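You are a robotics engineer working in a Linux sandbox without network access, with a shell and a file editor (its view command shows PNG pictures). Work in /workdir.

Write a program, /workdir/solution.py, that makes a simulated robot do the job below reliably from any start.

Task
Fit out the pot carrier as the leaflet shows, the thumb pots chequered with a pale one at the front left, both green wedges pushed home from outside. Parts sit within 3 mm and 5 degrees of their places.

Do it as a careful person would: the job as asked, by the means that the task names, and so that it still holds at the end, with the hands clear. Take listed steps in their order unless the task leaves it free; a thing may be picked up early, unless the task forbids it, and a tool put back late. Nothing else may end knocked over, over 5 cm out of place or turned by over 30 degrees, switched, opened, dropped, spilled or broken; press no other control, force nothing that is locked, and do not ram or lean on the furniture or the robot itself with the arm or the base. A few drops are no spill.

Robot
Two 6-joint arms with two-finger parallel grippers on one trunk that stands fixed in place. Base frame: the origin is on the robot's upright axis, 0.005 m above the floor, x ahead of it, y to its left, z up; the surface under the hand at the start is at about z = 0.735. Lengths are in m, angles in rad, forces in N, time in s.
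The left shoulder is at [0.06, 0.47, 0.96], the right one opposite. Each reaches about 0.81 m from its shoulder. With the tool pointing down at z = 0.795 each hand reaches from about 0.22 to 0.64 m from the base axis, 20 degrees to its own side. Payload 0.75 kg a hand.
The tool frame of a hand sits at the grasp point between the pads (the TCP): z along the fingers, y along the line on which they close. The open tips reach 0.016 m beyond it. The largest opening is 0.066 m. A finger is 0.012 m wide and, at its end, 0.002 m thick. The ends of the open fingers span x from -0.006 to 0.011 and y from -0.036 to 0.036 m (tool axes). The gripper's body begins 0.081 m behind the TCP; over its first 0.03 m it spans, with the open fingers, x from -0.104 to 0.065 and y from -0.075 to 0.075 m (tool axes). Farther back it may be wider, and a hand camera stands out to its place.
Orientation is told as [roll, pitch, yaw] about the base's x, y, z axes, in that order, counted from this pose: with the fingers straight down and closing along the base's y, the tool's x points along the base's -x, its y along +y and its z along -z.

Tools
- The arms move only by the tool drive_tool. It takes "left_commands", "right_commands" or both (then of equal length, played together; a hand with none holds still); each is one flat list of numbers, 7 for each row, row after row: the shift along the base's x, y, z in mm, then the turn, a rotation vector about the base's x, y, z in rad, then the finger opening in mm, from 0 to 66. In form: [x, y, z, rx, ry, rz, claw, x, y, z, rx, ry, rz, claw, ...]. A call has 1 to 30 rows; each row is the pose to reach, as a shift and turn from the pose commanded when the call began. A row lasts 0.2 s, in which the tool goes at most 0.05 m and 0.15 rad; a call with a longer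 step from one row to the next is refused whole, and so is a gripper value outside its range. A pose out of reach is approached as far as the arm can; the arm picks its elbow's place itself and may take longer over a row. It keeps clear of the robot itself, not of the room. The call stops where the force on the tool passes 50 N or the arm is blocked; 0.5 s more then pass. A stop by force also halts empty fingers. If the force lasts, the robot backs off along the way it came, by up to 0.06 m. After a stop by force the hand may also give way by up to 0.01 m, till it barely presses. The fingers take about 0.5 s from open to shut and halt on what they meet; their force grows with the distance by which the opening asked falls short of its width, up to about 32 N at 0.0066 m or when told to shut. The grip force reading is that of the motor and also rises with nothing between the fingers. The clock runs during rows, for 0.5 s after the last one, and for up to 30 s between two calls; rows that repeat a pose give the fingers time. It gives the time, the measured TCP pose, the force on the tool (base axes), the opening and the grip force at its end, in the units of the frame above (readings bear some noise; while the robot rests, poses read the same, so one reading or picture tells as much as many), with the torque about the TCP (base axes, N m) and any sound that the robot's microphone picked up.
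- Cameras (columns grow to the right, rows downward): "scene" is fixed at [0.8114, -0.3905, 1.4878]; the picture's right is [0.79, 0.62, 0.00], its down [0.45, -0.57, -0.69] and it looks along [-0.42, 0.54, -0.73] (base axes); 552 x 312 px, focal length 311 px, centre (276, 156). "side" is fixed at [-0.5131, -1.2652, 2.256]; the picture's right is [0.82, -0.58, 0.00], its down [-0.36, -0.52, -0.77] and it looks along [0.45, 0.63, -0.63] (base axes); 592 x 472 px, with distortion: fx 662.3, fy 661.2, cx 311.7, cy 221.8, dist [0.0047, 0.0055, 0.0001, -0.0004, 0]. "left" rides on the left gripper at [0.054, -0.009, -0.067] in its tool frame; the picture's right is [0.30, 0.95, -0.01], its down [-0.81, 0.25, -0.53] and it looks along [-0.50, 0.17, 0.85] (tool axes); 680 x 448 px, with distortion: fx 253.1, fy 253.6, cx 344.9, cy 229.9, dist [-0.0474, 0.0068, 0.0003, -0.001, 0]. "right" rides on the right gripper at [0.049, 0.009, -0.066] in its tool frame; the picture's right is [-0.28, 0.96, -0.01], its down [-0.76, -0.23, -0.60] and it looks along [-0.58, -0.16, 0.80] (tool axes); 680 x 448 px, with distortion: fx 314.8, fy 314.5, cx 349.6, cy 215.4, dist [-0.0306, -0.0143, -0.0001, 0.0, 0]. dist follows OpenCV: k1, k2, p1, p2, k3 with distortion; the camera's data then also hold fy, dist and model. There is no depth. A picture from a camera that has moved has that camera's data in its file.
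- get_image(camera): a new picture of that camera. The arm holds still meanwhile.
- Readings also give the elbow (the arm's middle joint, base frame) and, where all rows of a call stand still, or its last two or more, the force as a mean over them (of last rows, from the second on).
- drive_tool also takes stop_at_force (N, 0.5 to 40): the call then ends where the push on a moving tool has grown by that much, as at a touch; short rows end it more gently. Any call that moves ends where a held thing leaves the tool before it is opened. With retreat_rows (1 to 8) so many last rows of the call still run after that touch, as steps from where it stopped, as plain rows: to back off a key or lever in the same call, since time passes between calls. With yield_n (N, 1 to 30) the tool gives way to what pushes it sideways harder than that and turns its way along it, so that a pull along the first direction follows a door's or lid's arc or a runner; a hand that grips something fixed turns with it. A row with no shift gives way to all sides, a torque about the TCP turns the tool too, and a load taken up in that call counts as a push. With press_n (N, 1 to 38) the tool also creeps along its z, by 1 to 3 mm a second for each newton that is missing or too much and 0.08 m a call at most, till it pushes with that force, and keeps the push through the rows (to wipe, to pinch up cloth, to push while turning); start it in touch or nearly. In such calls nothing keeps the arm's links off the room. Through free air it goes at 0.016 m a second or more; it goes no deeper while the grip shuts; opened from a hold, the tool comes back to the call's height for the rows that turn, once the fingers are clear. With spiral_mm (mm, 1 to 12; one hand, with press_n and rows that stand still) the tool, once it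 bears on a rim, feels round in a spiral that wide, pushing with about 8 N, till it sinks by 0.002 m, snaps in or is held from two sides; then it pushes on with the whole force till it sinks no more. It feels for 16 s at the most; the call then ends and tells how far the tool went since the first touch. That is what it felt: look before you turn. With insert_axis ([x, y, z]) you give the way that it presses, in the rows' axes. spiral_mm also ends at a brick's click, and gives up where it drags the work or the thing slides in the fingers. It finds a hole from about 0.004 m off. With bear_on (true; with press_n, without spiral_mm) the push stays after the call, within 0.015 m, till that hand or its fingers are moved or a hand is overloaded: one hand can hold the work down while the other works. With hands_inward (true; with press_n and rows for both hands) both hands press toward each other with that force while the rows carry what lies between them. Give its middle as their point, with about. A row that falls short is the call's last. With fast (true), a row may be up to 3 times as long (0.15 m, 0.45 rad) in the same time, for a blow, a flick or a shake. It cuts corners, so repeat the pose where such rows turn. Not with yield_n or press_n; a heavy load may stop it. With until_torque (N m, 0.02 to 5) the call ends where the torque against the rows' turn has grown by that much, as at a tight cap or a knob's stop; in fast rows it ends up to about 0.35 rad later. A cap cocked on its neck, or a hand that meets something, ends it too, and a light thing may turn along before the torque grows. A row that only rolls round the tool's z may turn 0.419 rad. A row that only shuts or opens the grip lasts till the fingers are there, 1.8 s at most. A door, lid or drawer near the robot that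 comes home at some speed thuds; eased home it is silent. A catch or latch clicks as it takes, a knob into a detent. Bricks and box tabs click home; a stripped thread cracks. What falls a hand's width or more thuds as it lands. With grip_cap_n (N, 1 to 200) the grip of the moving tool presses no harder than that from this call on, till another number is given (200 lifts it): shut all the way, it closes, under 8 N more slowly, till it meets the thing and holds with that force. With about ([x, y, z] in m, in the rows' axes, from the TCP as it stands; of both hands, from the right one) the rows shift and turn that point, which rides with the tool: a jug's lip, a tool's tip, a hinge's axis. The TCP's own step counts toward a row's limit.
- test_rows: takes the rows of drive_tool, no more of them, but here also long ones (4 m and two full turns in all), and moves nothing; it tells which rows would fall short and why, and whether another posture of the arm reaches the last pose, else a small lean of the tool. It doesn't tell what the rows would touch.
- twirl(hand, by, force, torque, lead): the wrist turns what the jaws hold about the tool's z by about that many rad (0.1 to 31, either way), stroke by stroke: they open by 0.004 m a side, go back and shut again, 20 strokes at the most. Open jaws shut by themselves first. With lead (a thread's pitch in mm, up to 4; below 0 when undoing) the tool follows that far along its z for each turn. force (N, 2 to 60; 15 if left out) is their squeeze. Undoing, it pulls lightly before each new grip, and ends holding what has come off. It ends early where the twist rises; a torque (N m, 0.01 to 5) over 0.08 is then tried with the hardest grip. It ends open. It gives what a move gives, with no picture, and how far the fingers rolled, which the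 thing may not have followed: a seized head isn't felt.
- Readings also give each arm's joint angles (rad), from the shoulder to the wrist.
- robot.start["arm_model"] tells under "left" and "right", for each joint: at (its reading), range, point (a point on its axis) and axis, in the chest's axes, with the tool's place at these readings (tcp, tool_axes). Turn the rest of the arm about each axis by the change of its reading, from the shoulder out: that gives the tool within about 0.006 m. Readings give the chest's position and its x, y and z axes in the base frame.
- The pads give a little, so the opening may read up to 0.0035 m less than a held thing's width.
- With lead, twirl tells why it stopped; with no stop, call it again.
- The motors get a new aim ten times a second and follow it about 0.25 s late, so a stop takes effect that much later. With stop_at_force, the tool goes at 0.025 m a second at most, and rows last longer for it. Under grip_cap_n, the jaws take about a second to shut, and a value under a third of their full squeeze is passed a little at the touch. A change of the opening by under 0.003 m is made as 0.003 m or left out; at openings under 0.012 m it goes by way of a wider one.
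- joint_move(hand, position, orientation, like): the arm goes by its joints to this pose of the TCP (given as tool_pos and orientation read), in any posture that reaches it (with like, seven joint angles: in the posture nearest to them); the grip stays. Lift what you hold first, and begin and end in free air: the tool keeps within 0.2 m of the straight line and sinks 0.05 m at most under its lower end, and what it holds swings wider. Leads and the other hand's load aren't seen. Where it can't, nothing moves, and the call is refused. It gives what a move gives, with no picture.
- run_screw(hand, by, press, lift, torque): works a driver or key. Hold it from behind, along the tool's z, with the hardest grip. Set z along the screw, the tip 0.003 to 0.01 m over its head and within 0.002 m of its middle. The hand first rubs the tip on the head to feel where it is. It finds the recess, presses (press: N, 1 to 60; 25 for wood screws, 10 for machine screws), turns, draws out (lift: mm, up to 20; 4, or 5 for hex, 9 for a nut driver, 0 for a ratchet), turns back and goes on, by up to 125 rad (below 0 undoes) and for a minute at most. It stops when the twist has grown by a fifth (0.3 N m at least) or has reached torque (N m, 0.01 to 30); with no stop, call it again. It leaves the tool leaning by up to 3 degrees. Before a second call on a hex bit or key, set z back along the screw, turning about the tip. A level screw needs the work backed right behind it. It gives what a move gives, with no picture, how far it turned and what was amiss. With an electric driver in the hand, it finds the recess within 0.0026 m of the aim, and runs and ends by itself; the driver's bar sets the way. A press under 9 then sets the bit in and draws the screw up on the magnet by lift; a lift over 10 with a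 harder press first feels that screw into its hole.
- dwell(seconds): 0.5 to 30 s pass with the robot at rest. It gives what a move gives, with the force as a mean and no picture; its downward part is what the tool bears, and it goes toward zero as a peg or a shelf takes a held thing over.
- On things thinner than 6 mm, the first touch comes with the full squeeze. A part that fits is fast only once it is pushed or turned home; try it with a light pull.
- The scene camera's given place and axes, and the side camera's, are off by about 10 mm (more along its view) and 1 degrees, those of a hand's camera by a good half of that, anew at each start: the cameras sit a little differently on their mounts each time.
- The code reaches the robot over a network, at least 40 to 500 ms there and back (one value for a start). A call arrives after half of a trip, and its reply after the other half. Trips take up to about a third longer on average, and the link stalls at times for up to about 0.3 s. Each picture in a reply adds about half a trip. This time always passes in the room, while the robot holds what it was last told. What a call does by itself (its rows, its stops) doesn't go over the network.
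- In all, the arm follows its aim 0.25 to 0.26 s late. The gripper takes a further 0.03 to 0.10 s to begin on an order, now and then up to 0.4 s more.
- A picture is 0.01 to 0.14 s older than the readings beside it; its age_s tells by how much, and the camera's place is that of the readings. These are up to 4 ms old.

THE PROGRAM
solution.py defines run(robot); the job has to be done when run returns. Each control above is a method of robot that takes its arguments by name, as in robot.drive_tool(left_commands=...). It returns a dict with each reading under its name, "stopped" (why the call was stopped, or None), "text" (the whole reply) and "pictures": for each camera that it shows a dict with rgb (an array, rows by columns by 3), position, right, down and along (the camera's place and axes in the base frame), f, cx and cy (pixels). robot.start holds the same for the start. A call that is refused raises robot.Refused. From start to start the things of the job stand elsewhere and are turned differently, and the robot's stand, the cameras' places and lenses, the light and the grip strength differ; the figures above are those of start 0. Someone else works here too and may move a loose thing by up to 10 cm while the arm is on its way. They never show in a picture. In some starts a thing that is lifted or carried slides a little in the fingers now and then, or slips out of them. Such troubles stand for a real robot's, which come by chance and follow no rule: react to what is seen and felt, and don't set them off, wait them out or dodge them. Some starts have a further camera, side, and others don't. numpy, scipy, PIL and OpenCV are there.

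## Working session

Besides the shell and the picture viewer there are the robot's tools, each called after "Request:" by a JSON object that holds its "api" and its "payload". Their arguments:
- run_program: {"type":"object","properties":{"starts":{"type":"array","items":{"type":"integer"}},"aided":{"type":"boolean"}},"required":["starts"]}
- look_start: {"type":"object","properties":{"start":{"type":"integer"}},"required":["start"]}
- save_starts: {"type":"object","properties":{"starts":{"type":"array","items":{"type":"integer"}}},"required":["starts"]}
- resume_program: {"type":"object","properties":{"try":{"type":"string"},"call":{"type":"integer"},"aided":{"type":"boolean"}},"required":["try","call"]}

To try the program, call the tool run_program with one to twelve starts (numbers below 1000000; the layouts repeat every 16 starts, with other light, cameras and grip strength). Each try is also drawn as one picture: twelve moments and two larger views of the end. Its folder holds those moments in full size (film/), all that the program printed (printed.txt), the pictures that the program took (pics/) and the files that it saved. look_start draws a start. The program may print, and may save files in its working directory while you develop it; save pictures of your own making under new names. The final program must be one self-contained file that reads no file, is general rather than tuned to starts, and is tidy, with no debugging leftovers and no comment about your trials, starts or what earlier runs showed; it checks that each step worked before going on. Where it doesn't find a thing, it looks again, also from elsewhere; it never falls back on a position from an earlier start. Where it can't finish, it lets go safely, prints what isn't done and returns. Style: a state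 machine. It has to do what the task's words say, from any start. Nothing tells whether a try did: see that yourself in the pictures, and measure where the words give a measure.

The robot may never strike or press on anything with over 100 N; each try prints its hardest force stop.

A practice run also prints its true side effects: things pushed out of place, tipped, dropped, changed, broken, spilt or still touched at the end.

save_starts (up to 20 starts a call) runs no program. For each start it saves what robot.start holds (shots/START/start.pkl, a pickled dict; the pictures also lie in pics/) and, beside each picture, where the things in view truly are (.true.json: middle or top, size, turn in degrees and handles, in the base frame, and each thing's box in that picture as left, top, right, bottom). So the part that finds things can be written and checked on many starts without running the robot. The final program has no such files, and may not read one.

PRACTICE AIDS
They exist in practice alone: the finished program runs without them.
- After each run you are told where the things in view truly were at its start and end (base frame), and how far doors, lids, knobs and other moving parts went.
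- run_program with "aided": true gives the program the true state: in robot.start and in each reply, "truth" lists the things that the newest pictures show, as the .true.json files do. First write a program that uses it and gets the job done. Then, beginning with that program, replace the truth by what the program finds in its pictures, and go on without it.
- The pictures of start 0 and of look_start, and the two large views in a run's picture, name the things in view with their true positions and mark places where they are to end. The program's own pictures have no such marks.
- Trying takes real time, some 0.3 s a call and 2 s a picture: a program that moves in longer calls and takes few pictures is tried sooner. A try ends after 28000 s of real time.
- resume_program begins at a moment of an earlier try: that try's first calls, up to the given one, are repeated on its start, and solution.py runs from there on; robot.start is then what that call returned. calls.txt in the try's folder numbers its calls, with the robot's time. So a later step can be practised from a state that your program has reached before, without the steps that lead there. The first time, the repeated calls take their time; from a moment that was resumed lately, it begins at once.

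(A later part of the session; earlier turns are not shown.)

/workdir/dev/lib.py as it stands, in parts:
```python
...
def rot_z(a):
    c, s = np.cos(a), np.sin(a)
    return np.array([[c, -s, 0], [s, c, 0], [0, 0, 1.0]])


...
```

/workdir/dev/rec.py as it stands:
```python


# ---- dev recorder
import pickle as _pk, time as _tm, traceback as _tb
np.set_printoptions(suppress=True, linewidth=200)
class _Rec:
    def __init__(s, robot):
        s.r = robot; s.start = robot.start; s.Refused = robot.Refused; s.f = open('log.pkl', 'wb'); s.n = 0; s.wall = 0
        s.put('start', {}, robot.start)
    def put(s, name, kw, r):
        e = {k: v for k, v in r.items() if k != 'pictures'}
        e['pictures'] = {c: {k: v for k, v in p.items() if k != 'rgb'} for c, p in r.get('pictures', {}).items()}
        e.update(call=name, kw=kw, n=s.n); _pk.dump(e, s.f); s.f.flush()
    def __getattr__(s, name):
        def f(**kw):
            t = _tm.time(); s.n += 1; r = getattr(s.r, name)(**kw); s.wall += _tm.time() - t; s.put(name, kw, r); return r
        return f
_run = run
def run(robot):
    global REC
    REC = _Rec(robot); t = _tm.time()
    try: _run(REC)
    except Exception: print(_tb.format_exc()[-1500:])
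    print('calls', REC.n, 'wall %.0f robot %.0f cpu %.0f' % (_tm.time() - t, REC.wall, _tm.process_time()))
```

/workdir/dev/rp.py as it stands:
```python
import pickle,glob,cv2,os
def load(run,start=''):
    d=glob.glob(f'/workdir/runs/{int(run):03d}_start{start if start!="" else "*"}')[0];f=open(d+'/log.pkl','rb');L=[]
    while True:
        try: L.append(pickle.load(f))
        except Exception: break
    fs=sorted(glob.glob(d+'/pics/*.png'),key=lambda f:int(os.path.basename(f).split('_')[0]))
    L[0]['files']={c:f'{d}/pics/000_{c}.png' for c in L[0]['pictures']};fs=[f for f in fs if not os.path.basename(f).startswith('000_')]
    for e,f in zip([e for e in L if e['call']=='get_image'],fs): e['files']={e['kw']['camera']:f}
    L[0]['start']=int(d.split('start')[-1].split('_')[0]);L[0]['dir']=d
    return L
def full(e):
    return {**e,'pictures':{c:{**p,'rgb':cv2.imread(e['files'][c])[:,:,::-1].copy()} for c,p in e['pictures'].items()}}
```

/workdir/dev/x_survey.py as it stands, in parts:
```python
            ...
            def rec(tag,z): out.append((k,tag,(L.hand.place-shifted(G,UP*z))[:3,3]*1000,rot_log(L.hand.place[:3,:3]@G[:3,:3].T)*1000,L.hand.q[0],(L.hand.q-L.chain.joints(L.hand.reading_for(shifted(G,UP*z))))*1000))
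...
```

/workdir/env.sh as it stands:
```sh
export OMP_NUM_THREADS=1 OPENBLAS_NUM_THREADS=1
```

Request:
{"api": "run_program", "payload": {"starts": [4,5,6,7,8,9,10,11,12,13,14,15]}}

```text
start 4: the program ran to its end; ended at 22 s after 10 calls; force stops 0; side effects: none; picture: runs/007_start4/film.png
truly, at the start (base frame, m): pot carrier middle [0.551, 0.155, 0.814], turned -109.0 degrees; long divider middle [0.582, 0.557, 0.754], turned 178.0 degrees; black sign middle [0.372, 0.46, 0.77], turned -94.0 degrees; short divider middle [0.53, 0.319, 0.754], turned -156.0 degrees; short divider middle [0.622, 0.376, 0.756], turned -3.0 degrees; short divider middle [0.429, 0.521, 0.754], turned 129.0 degrees; pale thumb pot middle [0.612, -0.134, 0.772], turned -80.0 degrees; dark thumb pot middle [0.444, -0.182, 0.772], turned -90.0 degrees; dark thumb pot middle [0.521, -0.076, 0.772], turned -106.0 degrees; pale thumb pot middle [0.461, -0.022, 0.772], turned -70.0 degrees; pale thumb pot middle [0.517, -0.155, 0.772], turned -108.0 degrees; dark thumb pot middle [0.369, -0.021, 0.772], turned -93.0 degrees; dark thumb pot middle [0.438, -0.112, 0.772], turned -77.0 degrees; pale thumb pot middle [0.62, -0.016, 0.772], turned -99.0 degrees; carrier handle middle [0.423, 0.201, 0.745], turned -100.0 degrees; locking wedge middle [0.359, 0.216, 0.744], turned 68.0 degrees
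truly, at the end (base frame, m): pot carrier middle [0.551, 0.155, 0.814], turned -109.0 degrees; long divider middle [0.582, 0.557, 0.754], turned 178.0 degrees; black sign middle [0.372, 0.46, 0.77], turned -94.0 degrees; short divider middle [0.53, 0.319, 0.754], turned -156.0 degrees; short divider middle [0.622, 0.376, 0.756], turned -3.0 degrees; short divider middle [0.429, 0.521, 0.754], turned 129.0 degrees; pale thumb pot middle [0.612, -0.134, 0.772], turned -80.0 degrees; dark thumb pot middle [0.444, -0.182, 0.772], turned -90.0 degrees; dark thumb pot middle [0.521, -0.076, 0.772], turned -106.0 degrees; pale thumb pot middle [0.461, -0.022, 0.772], turned -70.0 degrees; pale thumb pot middle [0.517, -0.155, 0.772], turned -108.0 degrees; dark thumb pot middle [0.369, -0.021, 0.772], turned -93.0 degrees; dark thumb pot middle [0.438, -0.112, 0.772], turned -77.0 degrees; pale thumb pot middle [0.62, -0.016, 0.772], turned -99.0 degrees; carrier handle middle [0.423, 0.201, 0.745], turned -100.0 degrees; locking wedge middle [0.359, 0.216, 0.744], turned 68.0 degrees
True
Traceback (most recent call last):
  File "solution.py", line 1188, in run
    try: _run(REC)
         ~~~~^^^^^
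  File "solution.py", line 1151, in run
    survey(L,[(.33,.18),(.5,.1),(.58,.25),(.7,.44),(.52,.48),(.33,.48)])
    ~~~~~~^^^^^^^^^^^^^^^^^^^^^^^^^^^^^^^^^^^^^^^^^^^^^^^^^^^^^^^^^^^^^^
  File "solution.py", line 1147, in survey
    if T is None or not a.travel(T): print('no view',x,y,T is None);continue
                        ~~~~~~~~^^^
  File "solution.py", line 1131, in travel
    raise Trouble(f"the {self.hand.name} arm was stopped on its way")
<run_path>.Trouble: the left arm was stopped on its way

calls 10 wall 13 robot 12 cpu 2

start 5: the program ran to its end; ended at 190 s after 129 calls; force stops 0; side effects: none; picture: runs/007_start5/film.png
truly, at the start (base frame, m): pot carrier middle [0.515, 0.149, 0.824], turned -98.0 degrees; long divider middle [0.512, 0.335, 0.765], turned -6.0 degrees; black sign middle [0.355, 0.418, 0.778], turned -96.0 degrees; short divider middle [0.609, 0.156, 0.761], turned -98.0 degrees; short divider middle [0.698, 0.359, 0.761], turned -115.0 degrees; short divider middle [0.546, 0.512, 0.761], turned 166.0 degrees; pale thumb pot middle [0.324, -0.107, 0.78], turned -98.0 degrees; dark thumb pot middle [0.572, -0.104, 0.78], turned -74.0 degrees; dark thumb pot middle [0.388, -0.175, 0.78], turned 62.0 degrees; pale thumb pot middle [0.401, -0.092, 0.78], turned -103.0 degrees; pale thumb pot middle [0.498, -0.059, 0.78], turned -127.0 degrees; dark thumb pot middle [0.504, -0.19, 0.78], turned -83.0 degrees; dark thumb pot middle [0.581, -0.208, 0.78], turned -123.0 degrees; pale thumb pot middle [0.398, -0.268, 0.78], turned -107.0 degrees; carrier handle middle [0.403, 0.132, 0.752], turned -95.0 degrees; locking wedge middle [0.319, 0.183, 0.75], turned -106.0 degrees
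truly, at the end (base frame, m): pot carrier middle [0.515, 0.149, 0.824], turned -98.0 degrees; long divider middle [0.512, 0.335, 0.765], turned -6.0 degrees; black sign middle [0.355, 0.418, 0.778], turned -96.0 degrees; short divider middle [0.609, 0.156, 0.761], turned -98.0 degrees; short divider middle [0.698, 0.359, 0.761], turned -115.0 degrees; short divider middle [0.546, 0.512, 0.761], turned 166.0 degrees; pale thumb pot middle [0.324, -0.107, 0.78], turned -98.0 degrees; dark thumb pot middle [0.572, -0.104, 0.78], turned -74.0 degrees; dark thumb pot middle [0.388, -0.175, 0.78], turned 62.0 degrees; pale thumb pot middle [0.401, -0.092, 0.78], turned -103.0 degrees; pale thumb pot middle [0.498, -0.059, 0.78], turned -127.0 degrees; dark thumb pot middle [0.504, -0.19, 0.78], turned -83.0 degrees; dark thumb pot middle [0.581, -0.208, 0.78], turned -123.0 degrees; pale thumb pot middle [0.398, -0.268, 0.78], turned -107.0 degrees; carrier handle middle [0.403, 0.132, 0.752], turned -95.0 degrees; locking wedge middle [0.319, 0.183, 0.75], turned -106.0 degrees
True
calls 129 wall 102 robot 99 cpu 3

start 6: the program ran to its end; ended at 226 s after 130 calls; force stops 0; side effects: none; picture: runs/007_start6/film.png
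truly, at the start (base frame, m): pot carrier middle [0.563, 0.171, 0.82], turned -71.0 degrees; long divider middle [0.517, 0.353, 0.764], turned 0.0 degrees; black sign middle [0.352, 0.421, 0.776], turned -90.0 degrees; short divider middle [0.517, 0.398, 0.764], turned 0.0 degrees; short divider middle [0.517, 0.443, 0.764], turned 0.0 degrees; short divider middle [0.663, 0.475, 0.76], turned 110.0 degrees; pale thumb pot middle [0.508, -0.21, 0.778], turned -94.0 degrees; dark thumb pot middle [0.365, -0.069, 0.778], turned -102.0 degrees; dark thumb pot middle [0.54, -0.054, 0.778], turned -141.0 degrees; pale thumb pot middle [0.367, -0.157, 0.778], turned -85.0 degrees; pale thumb pot middle [0.432, -0.173, 0.778], turned -71.0 degrees; dark thumb pot middle [0.633, -0.025, 0.778], turned 88.0 degrees; dark thumb pot middle [0.623, -0.209, 0.778], turned -76.0 degrees; pale thumb pot middle [0.453, -0.073, 0.778], turned -86.0 degrees; carrier handle middle [0.402, 0.157, 0.751], turned -98.0 degrees; locking wedge middle [0.33, 0.149, 0.749], turned -118.0 degrees
truly, at the end (base frame, m): pot carrier middle [0.563, 0.171, 0.82], turned -71.0 degrees; long divider middle [0.517, 0.353, 0.764], turned 0.0 degrees; black sign middle [0.352, 0.421, 0.776], turned -90.0 degrees; short divider middle [0.517, 0.398, 0.764], turned 0.0 degrees; short divider middle [0.517, 0.443, 0.764], turned 0.0 degrees; short divider middle [0.663, 0.475, 0.76], turned 110.0 degrees; pale thumb pot middle [0.508, -0.21, 0.778], turned -94.0 degrees; dark thumb pot middle [0.365, -0.069, 0.778], turned -102.0 degrees; dark thumb pot middle [0.54, -0.054, 0.778], turned -141.0 degrees; pale thumb pot middle [0.367, -0.157, 0.778], turned -85.0 degrees; pale thumb pot middle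 [0.432, -0.173, 0.778], turned -71.0 degrees; dark thumb pot middle [0.633, -0.025, 0.778], turned 88.0 degrees; dark thumb pot middle [0.623, -0.209, 0.778], turned -76.0 degrees; pale thumb pot middle [0.453, -0.073, 0.778], turned -86.0 degrees; carrier handle middle [0.402, 0.157, 0.751], turned -98.0 degrees; locking wedge middle [0.33, 0.149, 0.749], turned -118.0 degrees
True
calls 130 wall 117 robot 115 cpu 3

start 7: the program ran to its end; ended at 189 s after 128 calls; force stops 0; side effects: none; picture: runs/007_start7/film.png
truly, at the start (base frame, m): pot carrier middle [0.48, 0.163, 0.818], turned -91.0 degrees; long divider middle [0.49, 0.371, 0.764], turned -4.0 degrees; black sign middle [0.33, 0.449, 0.775], turned -94.0 degrees; short divider middle [0.411, 0.469, 0.76], turned 93.0 degrees; short divider middle [0.357, 0.508, 0.76], turned -72.0 degrees; short divider middle [0.61, 0.336, 0.76], turned 15.0 degrees; pale thumb pot middle [0.526, -0.174, 0.777], turned -100.0 degrees; dark thumb pot middle [0.376, -0.027, 0.777], turned -72.0 degrees; dark thumb pot middle [0.308, -0.04, 0.777], turned -89.0 degrees; pale thumb pot middle [0.451, -0.021, 0.777], turned -5.0 degrees; pale thumb pot middle [0.448, -0.133, 0.777], turned -120.0 degrees; dark thumb pot middle [0.513, -0.003, 0.777], turned -82.0 degrees; dark thumb pot middle [0.313, -0.106, 0.777], turned 127.0 degrees; pale thumb pot middle [0.548, -0.08, 0.777], turned -118.0 degrees; carrier handle middle [0.381, 0.173, 0.751], turned -93.0 degrees; locking wedge middle [0.323, 0.165, 0.75], turned -93.0 degrees
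truly, at the end (base frame, m): pot carrier middle [0.48, 0.163, 0.818], turned -91.0 degrees; long divider middle [0.49, 0.371, 0.764], turned -4.0 degrees; black sign middle [0.33, 0.449, 0.775], turned -94.0 degrees; short divider middle [0.411, 0.469, 0.76], turned 93.0 degrees; short divider middle [0.357, 0.508, 0.76], turned -72.0 degrees; short divider middle [0.61, 0.336, 0.76], turned 15.0 degrees; pale thumb pot middle [0.526, -0.174, 0.777], turned -100.0 degrees; dark thumb pot middle [0.376, -0.027, 0.777], turned -72.0 degrees; dark thumb pot middle [0.308, -0.04, 0.777], turned -89.0 degrees; pale thumb pot middle [0.451, -0.021, 0.777], turned -5.0 degrees; pale thumb pot middle [0.448, -0.133, 0.777], turned -120.0 degrees; dark thumb pot middle [0.513, -0.003, 0.777], turned -82.0 degrees; dark thumb pot middle [0.313, -0.106, 0.777], turned 127.0 degrees; pale thumb pot middle [0.548, -0.08, 0.777], turned -118.0 degrees; carrier handle middle [0.381, 0.173, 0.751], turned -93.0 degrees; locking wedge middle [0.323, 0.165, 0.75], turned -93.0 degrees
True
calls 128 wall 99 robot 96 cpu 3

start 8: the program ran to its end; ended at 211 s after 130 calls; force stops 0; side effects: none; picture: runs/007_start8/film.png
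truly, at the start (base frame, m): pot carrier middle [0.469, 0.159, 0.818], turned -103.0 degrees; long divider middle [0.439, 0.376, 0.761], turned -1.0 degrees; black sign middle [0.275, 0.447, 0.773], turned -91.0 degrees; short divider middle [0.297, 0.511, 0.757], turned -79.0 degrees; short divider middle [0.581, 0.536, 0.757], turned 153.0 degrees; short divider middle [0.559, 0.459, 0.757], turned 91.0 degrees; pale thumb pot middle [0.311, -0.073, 0.776], turned 138.0 degrees; dark thumb pot middle [0.627, -0.067, 0.776], turned -65.0 degrees; dark thumb pot middle [0.378, -0.032, 0.776], turned -77.0 degrees; pale thumb pot middle [0.46, -0.138, 0.776], turned 109.0 degrees; pale thumb pot middle [0.461, -0.05, 0.776], turned -115.0 degrees; dark thumb pot middle [0.394, -0.147, 0.776], turned -89.0 degrees; dark thumb pot middle [0.558, -0.171, 0.776], turned 4.0 degrees; pale thumb pot middle [0.274, -0.139, 0.776], turned -104.0 degrees; carrier handle middle [0.364, 0.185, 0.748], turned -104.0 degrees; locking wedge middle [0.303, 0.294, 0.747], turned 153.0 degrees
truly, at the end (base frame, m): pot carrier middle [0.469, 0.159, 0.818], turned -103.0 degrees; long divider middle [0.439, 0.376, 0.761], turned -1.0 degrees; black sign middle [0.275, 0.447, 0.773], turned -91.0 degrees; short divider middle [0.297, 0.511, 0.757], turned -79.0 degrees; short divider middle [0.581, 0.536, 0.757], turned 153.0 degrees; short divider middle [0.559, 0.459, 0.757], turned 91.0 degrees; pale thumb pot middle [0.311, -0.073, 0.776], turned 138.0 degrees; dark thumb pot middle [0.627, -0.067, 0.776], turned -65.0 degrees; dark thumb pot middle [0.378, -0.032, 0.776], turned -77.0 degrees; pale thumb pot middle [0.46, -0.138, 0.776], turned 109.0 degrees; pale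 thumb pot middle [0.461, -0.05, 0.776], turned -115.0 degrees; dark thumb pot middle [0.394, -0.147, 0.776], turned -89.0 degrees; dark thumb pot middle [0.558, -0.171, 0.776], turned 4.0 degrees; pale thumb pot middle [0.274, -0.139, 0.776], turned -104.0 degrees; carrier handle middle [0.364, 0.185, 0.748], turned -104.0 degrees; locking wedge middle [0.303, 0.294, 0.747], turned 153.0 degrees
True
calls 130 wall 111 robot 109 cpu 3

start 9: the program ran to its end; ended at 22 s after 10 calls; force stops 0; side effects: none; picture: runs/007_start9/film.png
truly, at the start (base frame, m): pot carrier middle [0.506, 0.103, 0.815], turned -89.0 degrees; long divider middle [0.646, 0.45, 0.756], turned 76.0 degrees; black sign middle [0.346, 0.428, 0.772], turned -95.0 degrees; short divider middle [0.612, 0.252, 0.756], turned -77.0 degrees; short divider middle [0.442, 0.471, 0.756], turned -112.0 degrees; short divider middle [0.524, 0.422, 0.756], turned 94.0 degrees; pale thumb pot middle [0.343, -0.118, 0.774], turned -105.0 degrees; dark thumb pot middle [0.641, -0.016, 0.774], turned -103.0 degrees; dark thumb pot middle [0.414, -0.083, 0.774], turned -118.0 degrees; pale thumb pot middle [0.402, -0.174, 0.774], turned 76.0 degrees; pale thumb pot middle [0.523, -0.07, 0.774], turned 43.0 degrees; dark thumb pot middle [0.51, -0.147, 0.774], turned -85.0 degrees; dark thumb pot middle [0.312, 0.011, 0.774], turned -149.0 degrees; pale thumb pot middle [0.631, -0.136, 0.774], turned -109.0 degrees; carrier handle middle [0.405, 0.149, 0.748], turned 88.0 degrees; locking wedge middle [0.347, 0.279, 0.746], turned 111.0 degrees
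truly, at the end (base frame, m): pot carrier middle [0.506, 0.103, 0.815], turned -89.0 degrees; long divider middle [0.646, 0.45, 0.756], turned 76.0 degrees; black sign middle [0.346, 0.428, 0.772], turned -95.0 degrees; short divider middle [0.612, 0.252, 0.756], turned -77.0 degrees; short divider middle [0.442, 0.471, 0.756], turned -112.0 degrees; short divider middle [0.524, 0.422, 0.756], turned 94.0 degrees; pale thumb pot middle [0.343, -0.118, 0.774], turned -105.0 degrees; dark thumb pot middle [0.641, -0.016, 0.774], turned -103.0 degrees; dark thumb pot middle [0.414, -0.083, 0.774], turned -118.0 degrees; pale thumb pot middle [0.402, -0.174, 0.774], turned 76.0 degrees; pale thumb pot middle [0.523, -0.07, 0.774], turned 43.0 degrees; dark thumb pot middle [0.51, -0.147, 0.774], turned -85.0 degrees; dark thumb pot middle [0.312, 0.011, 0.774], turned -149.0 degrees; pale thumb pot middle [0.631, -0.136, 0.774], turned -109.0 degrees; carrier handle middle [0.405, 0.149, 0.748], turned 88.0 degrees; locking wedge middle [0.347, 0.279, 0.746], turned 111.0 degrees
True
Traceback (most recent call last):
  File "solution.py", line 1188, in run
    try: _run(REC)
         ~~~~^^^^^
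  File "solution.py", line 1151, in run
    survey(L,[(.33,.18),(.5,.1),(.58,.25),(.7,.44),(.52,.48),(.33,.48)])
    ~~~~~~^^^^^^^^^^^^^^^^^^^^^^^^^^^^^^^^^^^^^^^^^^^^^^^^^^^^^^^^^^^^^^
  File "solution.py", line 1147, in survey
    if T is None or not a.travel(T): print('no view',x,y,T is None);continue
                        ~~~~~~~~^^^
  File "solution.py", line 1131, in travel
    raise Trouble(f"the {self.hand.name} arm was stopped on its way")
<run_path>.Trouble: the left arm was stopped on its way

calls 10 wall 13 robot 12 cpu 2

start 10: the program ran to its end; ended at 182 s after 129 calls; force stops 0; side effects: none; picture: runs/007_start10/film.png
truly, at the start (base frame, m): pot carrier middle [0.489, 0.146, 0.826], turned -85.0 degrees; long divider middle [0.425, 0.365, 0.768], turned 2.0 degrees; black sign middle [0.258, 0.428, 0.78], turned -88.0 degrees; short divider middle [0.429, 0.487, 0.764], turned -81.0 degrees; short divider middle [0.29, 0.562, 0.764], turned 34.0 degrees; short divider middle [0.539, 0.304, 0.764], turned 175.0 degrees; pale thumb pot middle [0.446, -0.214, 0.783], turned -73.0 degrees; dark thumb pot middle [0.319, -0.152, 0.783], turned -69.0 degrees; dark thumb pot middle [0.524, -0.034, 0.783], turned 6.0 degrees; pale thumb pot middle [0.345, -0.086, 0.783], turned -131.0 degrees; pale thumb pot middle [0.445, -0.073, 0.783], turned -69.0 degrees; dark thumb pot middle [0.274, -0.074, 0.783], turned -99.0 degrees; dark thumb pot middle [0.407, -0.137, 0.783], turned -125.0 degrees; pale thumb pot middle [0.634, -0.118, 0.783], turned -45.0 degrees; carrier handle middle [0.323, 0.158, 0.755], turned -86.0 degrees; locking wedge middle [0.264, 0.176, 0.753], turned -121.0 degrees
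truly, at the end (base frame, m): pot carrier middle [0.489, 0.146, 0.826], turned -85.0 degrees; long divider middle [0.425, 0.365, 0.768], turned 2.0 degrees; black sign middle [0.258, 0.428, 0.78], turned -88.0 degrees; short divider middle [0.429, 0.487, 0.764], turned -81.0 degrees; short divider middle [0.29, 0.562, 0.764], turned 34.0 degrees; short divider middle [0.539, 0.304, 0.764], turned 175.0 degrees; pale thumb pot middle [0.446, -0.214, 0.783], turned -73.0 degrees; dark thumb pot middle [0.319, -0.152, 0.783], turned -69.0 degrees; dark thumb pot middle [0.524, -0.034, 0.783], turned 6.0 degrees; pale thumb pot middle [0.345, -0.086, 0.783], turned -131.0 degrees; pale thumb pot middle [0.445, -0.073, 0.783], turned -69.0 degrees; dark thumb pot middle [0.274, -0.074, 0.783], turned -99.0 degrees; dark thumb pot middle [0.407, -0.137, 0.783], turned -125.0 degrees; pale thumb pot middle [0.634, -0.118, 0.783], turned -45.0 degrees; carrier handle middle [0.323, 0.158, 0.755], turned -86.0 degrees; locking wedge middle [0.264, 0.176, 0.753], turned -121.0 degrees
True
calls 129 wall 100 robot 98 cpu 3

start 11: the program ran to its end; ended at 182 s after 128 calls; force stops 0; side effects: none; picture: runs/007_start11/film.png
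truly, at the start (base frame, m): pot carrier middle [0.474, 0.259, 0.828], turned -79.0 degrees; long divider middle [0.416, 0.452, 0.768], turned 6.0 degrees; black sign middle [0.245, 0.502, 0.781], turned -84.0 degrees; short divider middle [0.411, 0.497, 0.768], turned 6.0 degrees; short divider middle [0.578, 0.322, 0.764], turned 104.0 degrees; short divider middle [0.336, 0.616, 0.764], turned -4.0 degrees; pale thumb pot middle [0.544, 0.064, 0.784], turned -27.0 degrees; dark thumb pot middle [0.574, -0.083, 0.784], turned -61.0 degrees; dark thumb pot middle [0.304, -0.049, 0.784], turned -99.0 degrees; pale thumb pot middle [0.424, -0.129, 0.784], turned 177.0 degrees; pale thumb pot middle [0.471, 0.058, 0.784], turned -67.0 degrees; dark thumb pot middle [0.289, 0.102, 0.784], turned -88.0 degrees; dark thumb pot middle [0.39, -0.006, 0.784], turned -63.0 degrees; pale thumb pot middle [0.465, -0.032, 0.784], turned 68.0 degrees; carrier handle middle [0.352, 0.249, 0.755], turned -87.0 degrees; locking wedge middle [0.288, 0.216, 0.754], turned -165.0 degrees
truly, at the end (base frame, m): pot carrier middle [0.474, 0.259, 0.828], turned -79.0 degrees; long divider middle [0.416, 0.452, 0.768], turned 6.0 degrees; black sign middle [0.245, 0.502, 0.781], turned -84.0 degrees; short divider middle [0.411, 0.497, 0.768], turned 6.0 degrees; short divider middle [0.578, 0.322, 0.764], turned 104.0 degrees; short divider middle [0.336, 0.616, 0.764], turned -4.0 degrees; pale thumb pot middle [0.544, 0.064, 0.784], turned -27.0 degrees; dark thumb pot middle [0.574, -0.083, 0.784], turned -61.0 degrees; dark thumb pot middle [0.304, -0.049, 0.784], turned -99.0 degrees; pale thumb pot middle [0.424, -0.129, 0.784], turned 177.0 degrees; pale thumb pot middle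 [0.471, 0.058, 0.784], turned -67.0 degrees; dark thumb pot middle [0.289, 0.102, 0.784], turned -88.0 degrees; dark thumb pot middle [0.39, -0.006, 0.784], turned -63.0 degrees; pale thumb pot middle [0.465, -0.032, 0.784], turned 68.0 degrees; carrier handle middle [0.352, 0.249, 0.755], turned -87.0 degrees; locking wedge middle [0.288, 0.216, 0.754], turned -165.0 degrees
True
calls 128 wall 99 robot 97 cpu 3

start 12: the program ran to its end; ended at 23 s after 10 calls; force stops 0; side effects: none; picture: runs/007_start12/film.png
truly, at the start (base frame, m): pot carrier middle [0.451, 0.201, 0.827], turned -80.0 degrees; long divider middle [0.429, 0.41, 0.768], turned -2.0 degrees; black sign middle [0.266, 0.482, 0.781], turned -92.0 degrees; short divider middle [0.548, 0.467, 0.764], turned 138.0 degrees; short divider middle [0.32, 0.605, 0.764], turned 155.0 degrees; short divider middle [0.433, 0.545, 0.768], turned -2.0 degrees; pale thumb pot middle [0.439, -0.147, 0.784], turned -76.0 degrees; dark thumb pot middle [0.303, -0.026, 0.784], turned -147.0 degrees; dark thumb pot middle [0.448, 0.007, 0.784], turned -108.0 degrees; pale thumb pot middle [0.369, -0.02, 0.784], turned -81.0 degrees; pale thumb pot middle [0.376, -0.117, 0.784], turned 66.0 degrees; dark thumb pot middle [0.535, -0.048, 0.784], turned -103.0 degrees; dark thumb pot middle [0.664, -0.114, 0.784], turned -105.0 degrees; pale thumb pot middle [0.282, -0.139, 0.784], turned -161.0 degrees; carrier handle middle [0.325, 0.219, 0.755], turned -93.0 degrees; locking wedge middle [0.251, 0.282, 0.754], turned 68.0 degrees
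truly, at the end (base frame, m): pot carrier middle [0.451, 0.201, 0.827], turned -80.0 degrees; long divider middle [0.429, 0.41, 0.768], turned -2.0 degrees; black sign middle [0.266, 0.482, 0.781], turned -92.0 degrees; short divider middle [0.548, 0.467, 0.764], turned 138.0 degrees; short divider middle [0.32, 0.605, 0.764], turned 155.0 degrees; short divider middle [0.433, 0.545, 0.768], turned -2.0 degrees; pale thumb pot middle [0.439, -0.147, 0.784], turned -76.0 degrees; dark thumb pot middle [0.303, -0.026, 0.784], turned -147.0 degrees; dark thumb pot middle [0.448, 0.007, 0.784], turned -108.0 degrees; pale thumb pot middle [0.369, -0.02, 0.784], turned -81.0 degrees; pale thumb pot middle [0.376, -0.117, 0.784], turned 66.0 degrees; dark thumb pot middle [0.535, -0.048, 0.784], turned -103.0 degrees; dark thumb pot middle [0.664, -0.114, 0.784], turned -105.0 degrees; pale thumb pot middle [0.282, -0.139, 0.784], turned -161.0 degrees; carrier handle middle [0.325, 0.219, 0.755], turned -93.0 degrees; locking wedge middle [0.251, 0.282, 0.754], turned 68.0 degrees
True
Traceback (most recent call last):
  File "solution.py", line 1188, in run
    try: _run(REC)
         ~~~~^^^^^
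  File "solution.py", line 1151, in run
    survey(L,[(.33,.18),(.5,.1),(.58,.25),(.7,.44),(.52,.48),(.33,.48)])
    ~~~~~~^^^^^^^^^^^^^^^^^^^^^^^^^^^^^^^^^^^^^^^^^^^^^^^^^^^^^^^^^^^^^^
  File "solution.py", line 1147, in survey
    if T is None or not a.travel(T): print('no view',x,y,T is None);continue
                        ~~~~~~~~^^^
  File "solution.py", line 1131, in travel
    raise Trouble(f"the {self.hand.name} arm was stopped on its way")
<run_path>.Trouble: the left arm was stopped on its way

calls 10 wall 15 robot 13 cpu 2

start 13: the program ran to its end; ended at 171 s after 128 calls; force stops 0; side effects: none; picture: runs/007_start13/film.png
truly, at the start (base frame, m): pot carrier middle [0.442, 0.177, 0.823], turned -90.0 degrees; long divider middle [0.44, 0.575, 0.761], turned 8.0 degrees; black sign middle [0.273, 0.483, 0.777], turned -94.0 degrees; short divider middle [0.287, 0.319, 0.761], turned -98.0 degrees; short divider middle [0.577, 0.341, 0.761], turned 107.0 degrees; short divider middle [0.443, 0.538, 0.765], turned -4.0 degrees; pale thumb pot middle [0.326, -0.1, 0.78], turned -6.0 degrees; dark thumb pot middle [0.265, -0.158, 0.78], turned -100.0 degrees; dark thumb pot middle [0.286, -0.044, 0.78], turned -75.0 degrees; pale thumb pot middle [0.356, -0.017, 0.78], turned -100.0 degrees; pale thumb pot middle [0.441, -0.055, 0.78], turned 15.0 degrees; dark thumb pot middle [0.569, 0.013, 0.78], turned -118.0 degrees; dark thumb pot middle [0.54, -0.133, 0.78], turned -80.0 degrees; pale thumb pot middle [0.515, -0.065, 0.78], turned -78.0 degrees; carrier handle middle [0.328, 0.212, 0.752], turned -93.0 degrees; locking wedge middle [0.269, 0.219, 0.751], turned -120.0 degrees
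truly, at the end (base frame, m): pot carrier middle [0.442, 0.177, 0.823], turned -90.0 degrees; long divider middle [0.44, 0.575, 0.761], turned 8.0 degrees; black sign middle [0.273, 0.483, 0.777], turned -94.0 degrees; short divider middle [0.287, 0.319, 0.761], turned -98.0 degrees; short divider middle [0.577, 0.341, 0.761], turned 107.0 degrees; short divider middle [0.443, 0.538, 0.765], turned -4.0 degrees; pale thumb pot middle [0.326, -0.1, 0.78], turned -6.0 degrees; dark thumb pot middle [0.265, -0.158, 0.78], turned -100.0 degrees; dark thumb pot middle [0.286, -0.044, 0.78], turned -75.0 degrees; pale thumb pot middle [0.356, -0.017, 0.78], turned -100.0 degrees; pale thumb pot middle [0.441, -0.055, 0.78], turned 15.0 degrees; dark thumb pot middle [0.569, 0.013, 0.78], turned -118.0 degrees; dark thumb pot middle [0.54, -0.133, 0.78], turned -80.0 degrees; pale thumb pot middle [0.515, -0.065, 0.78], turned -78.0 degrees; carrier handle middle [0.328, 0.212, 0.752], turned -93.0 degrees; locking wedge middle [0.269, 0.219, 0.751], turned -120.0 degrees
True
calls 128 wall 95 robot 93 cpu 3

start 14: the program ran to its end; ended at 175 s after 129 calls; force stops 0; side effects: none; picture: runs/007_start14/film.png
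truly, at the start (base frame, m): pot carrier middle [0.506, 0.183, 0.82], turned -80.0 degrees; long divider middle [0.435, 0.436, 0.762], turned 4.0 degrees; black sign middle [0.266, 0.493, 0.774], turned -86.0 degrees; short divider middle [0.575, 0.44, 0.758], turned 88.0 degrees; short divider middle [0.574, 0.571, 0.758], turned 64.0 degrees; short divider middle [0.374, 0.597, 0.758], turned -126.0 degrees; pale thumb pot middle [0.424, 0.03, 0.777], turned -60.0 degrees; dark thumb pot middle [0.302, 0.068, 0.777], turned 114.0 degrees; dark thumb pot middle [0.647, -0.009, 0.777], turned -95.0 degrees; pale thumb pot middle [0.572, -0.137, 0.777], turned -93.0 degrees; pale thumb pot middle [0.425, -0.076, 0.777], turned -73.0 degrees; dark thumb pot middle [0.491, -0.061, 0.777], turned -109.0 degrees; dark thumb pot middle [0.314, -0.116, 0.777], turned -77.0 degrees; pale thumb pot middle [0.501, 0.0, 0.777], turned -102.0 degrees; carrier handle middle [0.359, 0.227, 0.749], turned -86.0 degrees; locking wedge middle [0.293, 0.253, 0.748], turned -154.0 degrees
truly, at the end (base frame, m): pot carrier middle [0.506, 0.183, 0.82], turned -80.0 degrees; long divider middle [0.435, 0.436, 0.762], turned 4.0 degrees; black sign middle [0.266, 0.493, 0.774], turned -86.0 degrees; short divider middle [0.575, 0.44, 0.758], turned 88.0 degrees; short divider middle [0.574, 0.571, 0.758], turned 64.0 degrees; short divider middle [0.374, 0.597, 0.758], turned -126.0 degrees; pale thumb pot middle [0.424, 0.03, 0.777], turned -60.0 degrees; dark thumb pot middle [0.302, 0.068, 0.777], turned 114.0 degrees; dark thumb pot middle [0.647, -0.009, 0.777], turned -95.0 degrees; pale thumb pot middle [0.572, -0.137, 0.777], turned -93.0 degrees; pale thumb pot middle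 [0.425, -0.076, 0.777], turned -73.0 degrees; dark thumb pot middle [0.491, -0.061, 0.777], turned -109.0 degrees; dark thumb pot middle [0.314, -0.116, 0.777], turned -77.0 degrees; pale thumb pot middle [0.501, 0.0, 0.777], turned -102.0 degrees; carrier handle middle [0.359, 0.227, 0.749], turned -86.0 degrees; locking wedge middle [0.293, 0.253, 0.748], turned -154.0 degrees
True
calls 129 wall 94 robot 92 cpu 3

start 15: the program ran to its end; ended at 176 s after 128 calls; force stops 0; side effects: none; picture: runs/007_start15/film.png
truly, at the start (base frame, m): pot carrier middle [0.452, 0.135, 0.816], turned -94.0 degrees; long divider middle [0.574, 0.419, 0.757], turned -110.0 degrees; black sign middle [0.305, 0.464, 0.773], turned -96.0 degrees; short divider middle [0.566, 0.122, 0.757], turned -93.0 degrees; short divider middle [0.266, 0.255, 0.757], turned -100.0 degrees; short divider middle [0.352, 0.571, 0.757], turned 128.0 degrees; pale thumb pot middle [0.261, -0.087, 0.775], turned -114.0 degrees; dark thumb pot middle [0.422, -0.135, 0.775], turned -149.0 degrees; dark thumb pot middle [0.398, -0.075, 0.775], turned -152.0 degrees; pale thumb pot middle [0.336, -0.154, 0.775], turned -95.0 degrees; pale thumb pot middle [0.474, -0.054, 0.775], turned -111.0 degrees; dark thumb pot middle [0.245, 0.005, 0.775], turned -96.0 degrees; dark thumb pot middle [0.533, -0.159, 0.775], turned -87.0 degrees; pale thumb pot middle [0.589, -0.079, 0.775], turned 64.0 degrees; carrier handle middle [0.338, 0.17, 0.749], turned -94.0 degrees; locking wedge middle [0.299, 0.19, 0.747], turned -74.0 degrees
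truly, at the end (base frame, m): pot carrier middle [0.452, 0.135, 0.816], turned -94.0 degrees; long divider middle [0.574, 0.419, 0.757], turned -110.0 degrees; black sign middle [0.305, 0.464, 0.773], turned -96.0 degrees; short divider middle [0.566, 0.122, 0.757], turned -93.0 degrees; short divider middle [0.266, 0.255, 0.757], turned -100.0 degrees; short divider middle [0.352, 0.571, 0.757], turned 128.0 degrees; pale thumb pot middle [0.261, -0.087, 0.775], turned -114.0 degrees; dark thumb pot middle [0.422, -0.135, 0.775], turned -149.0 degrees; dark thumb pot middle [0.398, -0.075, 0.775], turned -152.0 degrees; pale thumb pot middle [0.336, -0.154, 0.775], turned -95.0 degrees; pale thumb pot middle [0.474, -0.054, 0.775], turned -111.0 degrees; dark thumb pot middle [0.245, 0.005, 0.775], turned -96.0 degrees; dark thumb pot middle [0.533, -0.159, 0.775], turned -87.0 degrees; pale thumb pot middle [0.589, -0.079, 0.775], turned 64.0 degrees; carrier handle middle [0.338, 0.17, 0.749], turned -94.0 degrees; locking wedge middle [0.299, 0.19, 0.747], turned -74.0 degrees
True
calls 128 wall 98 robot 96 cpu 3
```

```bash
cd /workdir && . env.sh
python3 - <<'E'
import sys;sys.path.insert(0,'dev')
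from tr import *
import rp
for s in (4,9,12):
    L=rp.load(7,s);e=L[-1];print(e['stopped'],e['left_tool_pos'],e['left_orientation'],e['left_joint angles'],len(e['kw']['left_commands'])//7)
D={}
for f in glob.glob('runs/007*/servo.pkl'):
    prev=None
    for k,tag,p,r,q1,dq in pickle.load(open(f,'rb')):
        v=np.r_[rot_z(-q1)@p,rot_z(-q1)@r];D.setdefault(tag,[]).append(np.r_[v,dq,(v-prev)[:2] if prev is not None else (0,0)]);prev=v
for t,v in D.items(): print('%6s'%t,np.mean(v,0).round(1),'sd',np.std(v,0).round(1))
E
```

```text
stopped in row 6 (left hand): the arm was blocked (hand on something outside); the commanded pose is now the measured one [0.5164, 0.5359, 1.022] [-0.449, 0.079, 0.243] [-0.328, 0.414, 0.0, 1.187, 0.442, 1.653, -0.058] 8
stopped in row 9 (left hand): the arm was blocked; the commanded pose is now the measured one [0.5042, 0.5087, 0.9943] [-0.435, 0.033, -0.211] [-0.25, 0.45, 0.0, 1.218, 0.375, 1.696, -0.449] 9
stopped in row 7 (left hand): the arm was blocked (hand on something outside); the commanded pose is now the measured one [0.4824, 0.553, 0.9786] [-0.435, -0.141, -0.424] [-0.374, 0.398, 0.0, 1.358, 0.394, 1.614, -0.859] 7
travel [ 0.1 -0.5 -3.   1.2  6.6  0.4 -1.5  5.8  0.1  1.4  1.  -1.9  0.4 -0.2] sd [ 1.2  1.8  6.3 13.1 13.7  6.7  7.8  9.2 12.1 19.7 12.9 18.1  0.8  0.9]
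    d8 [ 0.4  0.1 -0.5  0.2  1.9  0.2  0.1  2.9 -2.6  0.1  1.6  0.1  0.3  0.3] sd [0.6 0.7 2.9 3.9 6.4 3.3 2.1 5.2 5.8 5.8 6.  6.1 1.3 1.7]
    d2 [ 0.2  0.1  0.4 -0.3 -0.   0.4  0.3  0.4 -2.1 -0.4  1.7  0.  -0.2 -0. ] sd [0.6 0.6 2.1 2.5 3.9 3.1 1.3 3.4 5.8 3.8 6.3 4.7 0.6 0.6]
    s1 [ 0.   0.  -0.1 -0.1 -0.4 -0.2  0.1  0.1  0.3 -0.2 -0.8  0.2 -0.2 -0.1] sd [0.5 0.5 2.1 1.9 4.5 2.8 1.1 4.1 3.7 2.8 4.1 4.  0.6 0.6]
    s2 [-0.1 -0.  -0.2 -0.2  0.4  0.2  0.  -0.   0.7 -0.1 -0.2 -0.2 -0.2 -0. ] sd [0.5 0.5 2.  2.  4.6 2.4 1.1 4.3 3.8 3.2 4.2 4.  0.7 0.6]
    s3 [-0.1  0.1 -0.2  0.1  0.4  0.5  0.   0.2  0.2  0.3  0.1 -0.6  0.1  0.1] sd [0.5 0.5 2.  2.  4.8 2.5 1.2 4.  2.4 3.  3.2 3.9 0.6 0.6]
    in [ 0.1  0.1 -0.6  0.3  1.1 -0.   0.1  1.5 -0.1  0.2 -0.3  0.2  0.1  0.1] sd [0.7 0.5 2.1 1.9 4.  2.9 1.1 3.4 4.9 2.8 4.5 4.2 0.9 0.6]
  deep [-0.4  0.  -0.9 -0.3  2.4 -0.7  0.3  0.9  1.2 -0.9  0.3  1.4 -0.5 -0.1] sd [0.6 0.5 1.  1.8 2.8 3.1 1.  2.7 4.  3.1 4.1 4.4 1.  0.6]
   up5 [-0.4 -0.   1.9 -0.  -3.8 -0.4  0.1 -5.2  1.7 -0.3 -0.4  0.7  0.  -0. ] sd [0.6 0.5 1.3 1.9 3.7 2.8 1.2 3.  4.1 3.  4.3 4.2 0.8 0.7]
  up20 [-0.3  0.   0.7  0.1 -3.8 -0.1  0.1 -3.6  3.6  0.1 -3.8  0.1  0.1  0. ] sd [0.5 0.5 1.5 2.2 3.5 2.9 1.  2.9 4.8 3.2 5.1 4.1 0.8 0.6]
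  up45 [ 0.1  0.   0.6  0.2 -2.6  0.5 -0.1 -1.5  0.6  0.5 -1.7 -0.8  0.4  0. ] sd [0.5 0.6 1.1 2.2 2.8 3.3 1.1 2.5 4.7 3.6 5.  4.4 0.7 0.6]
```

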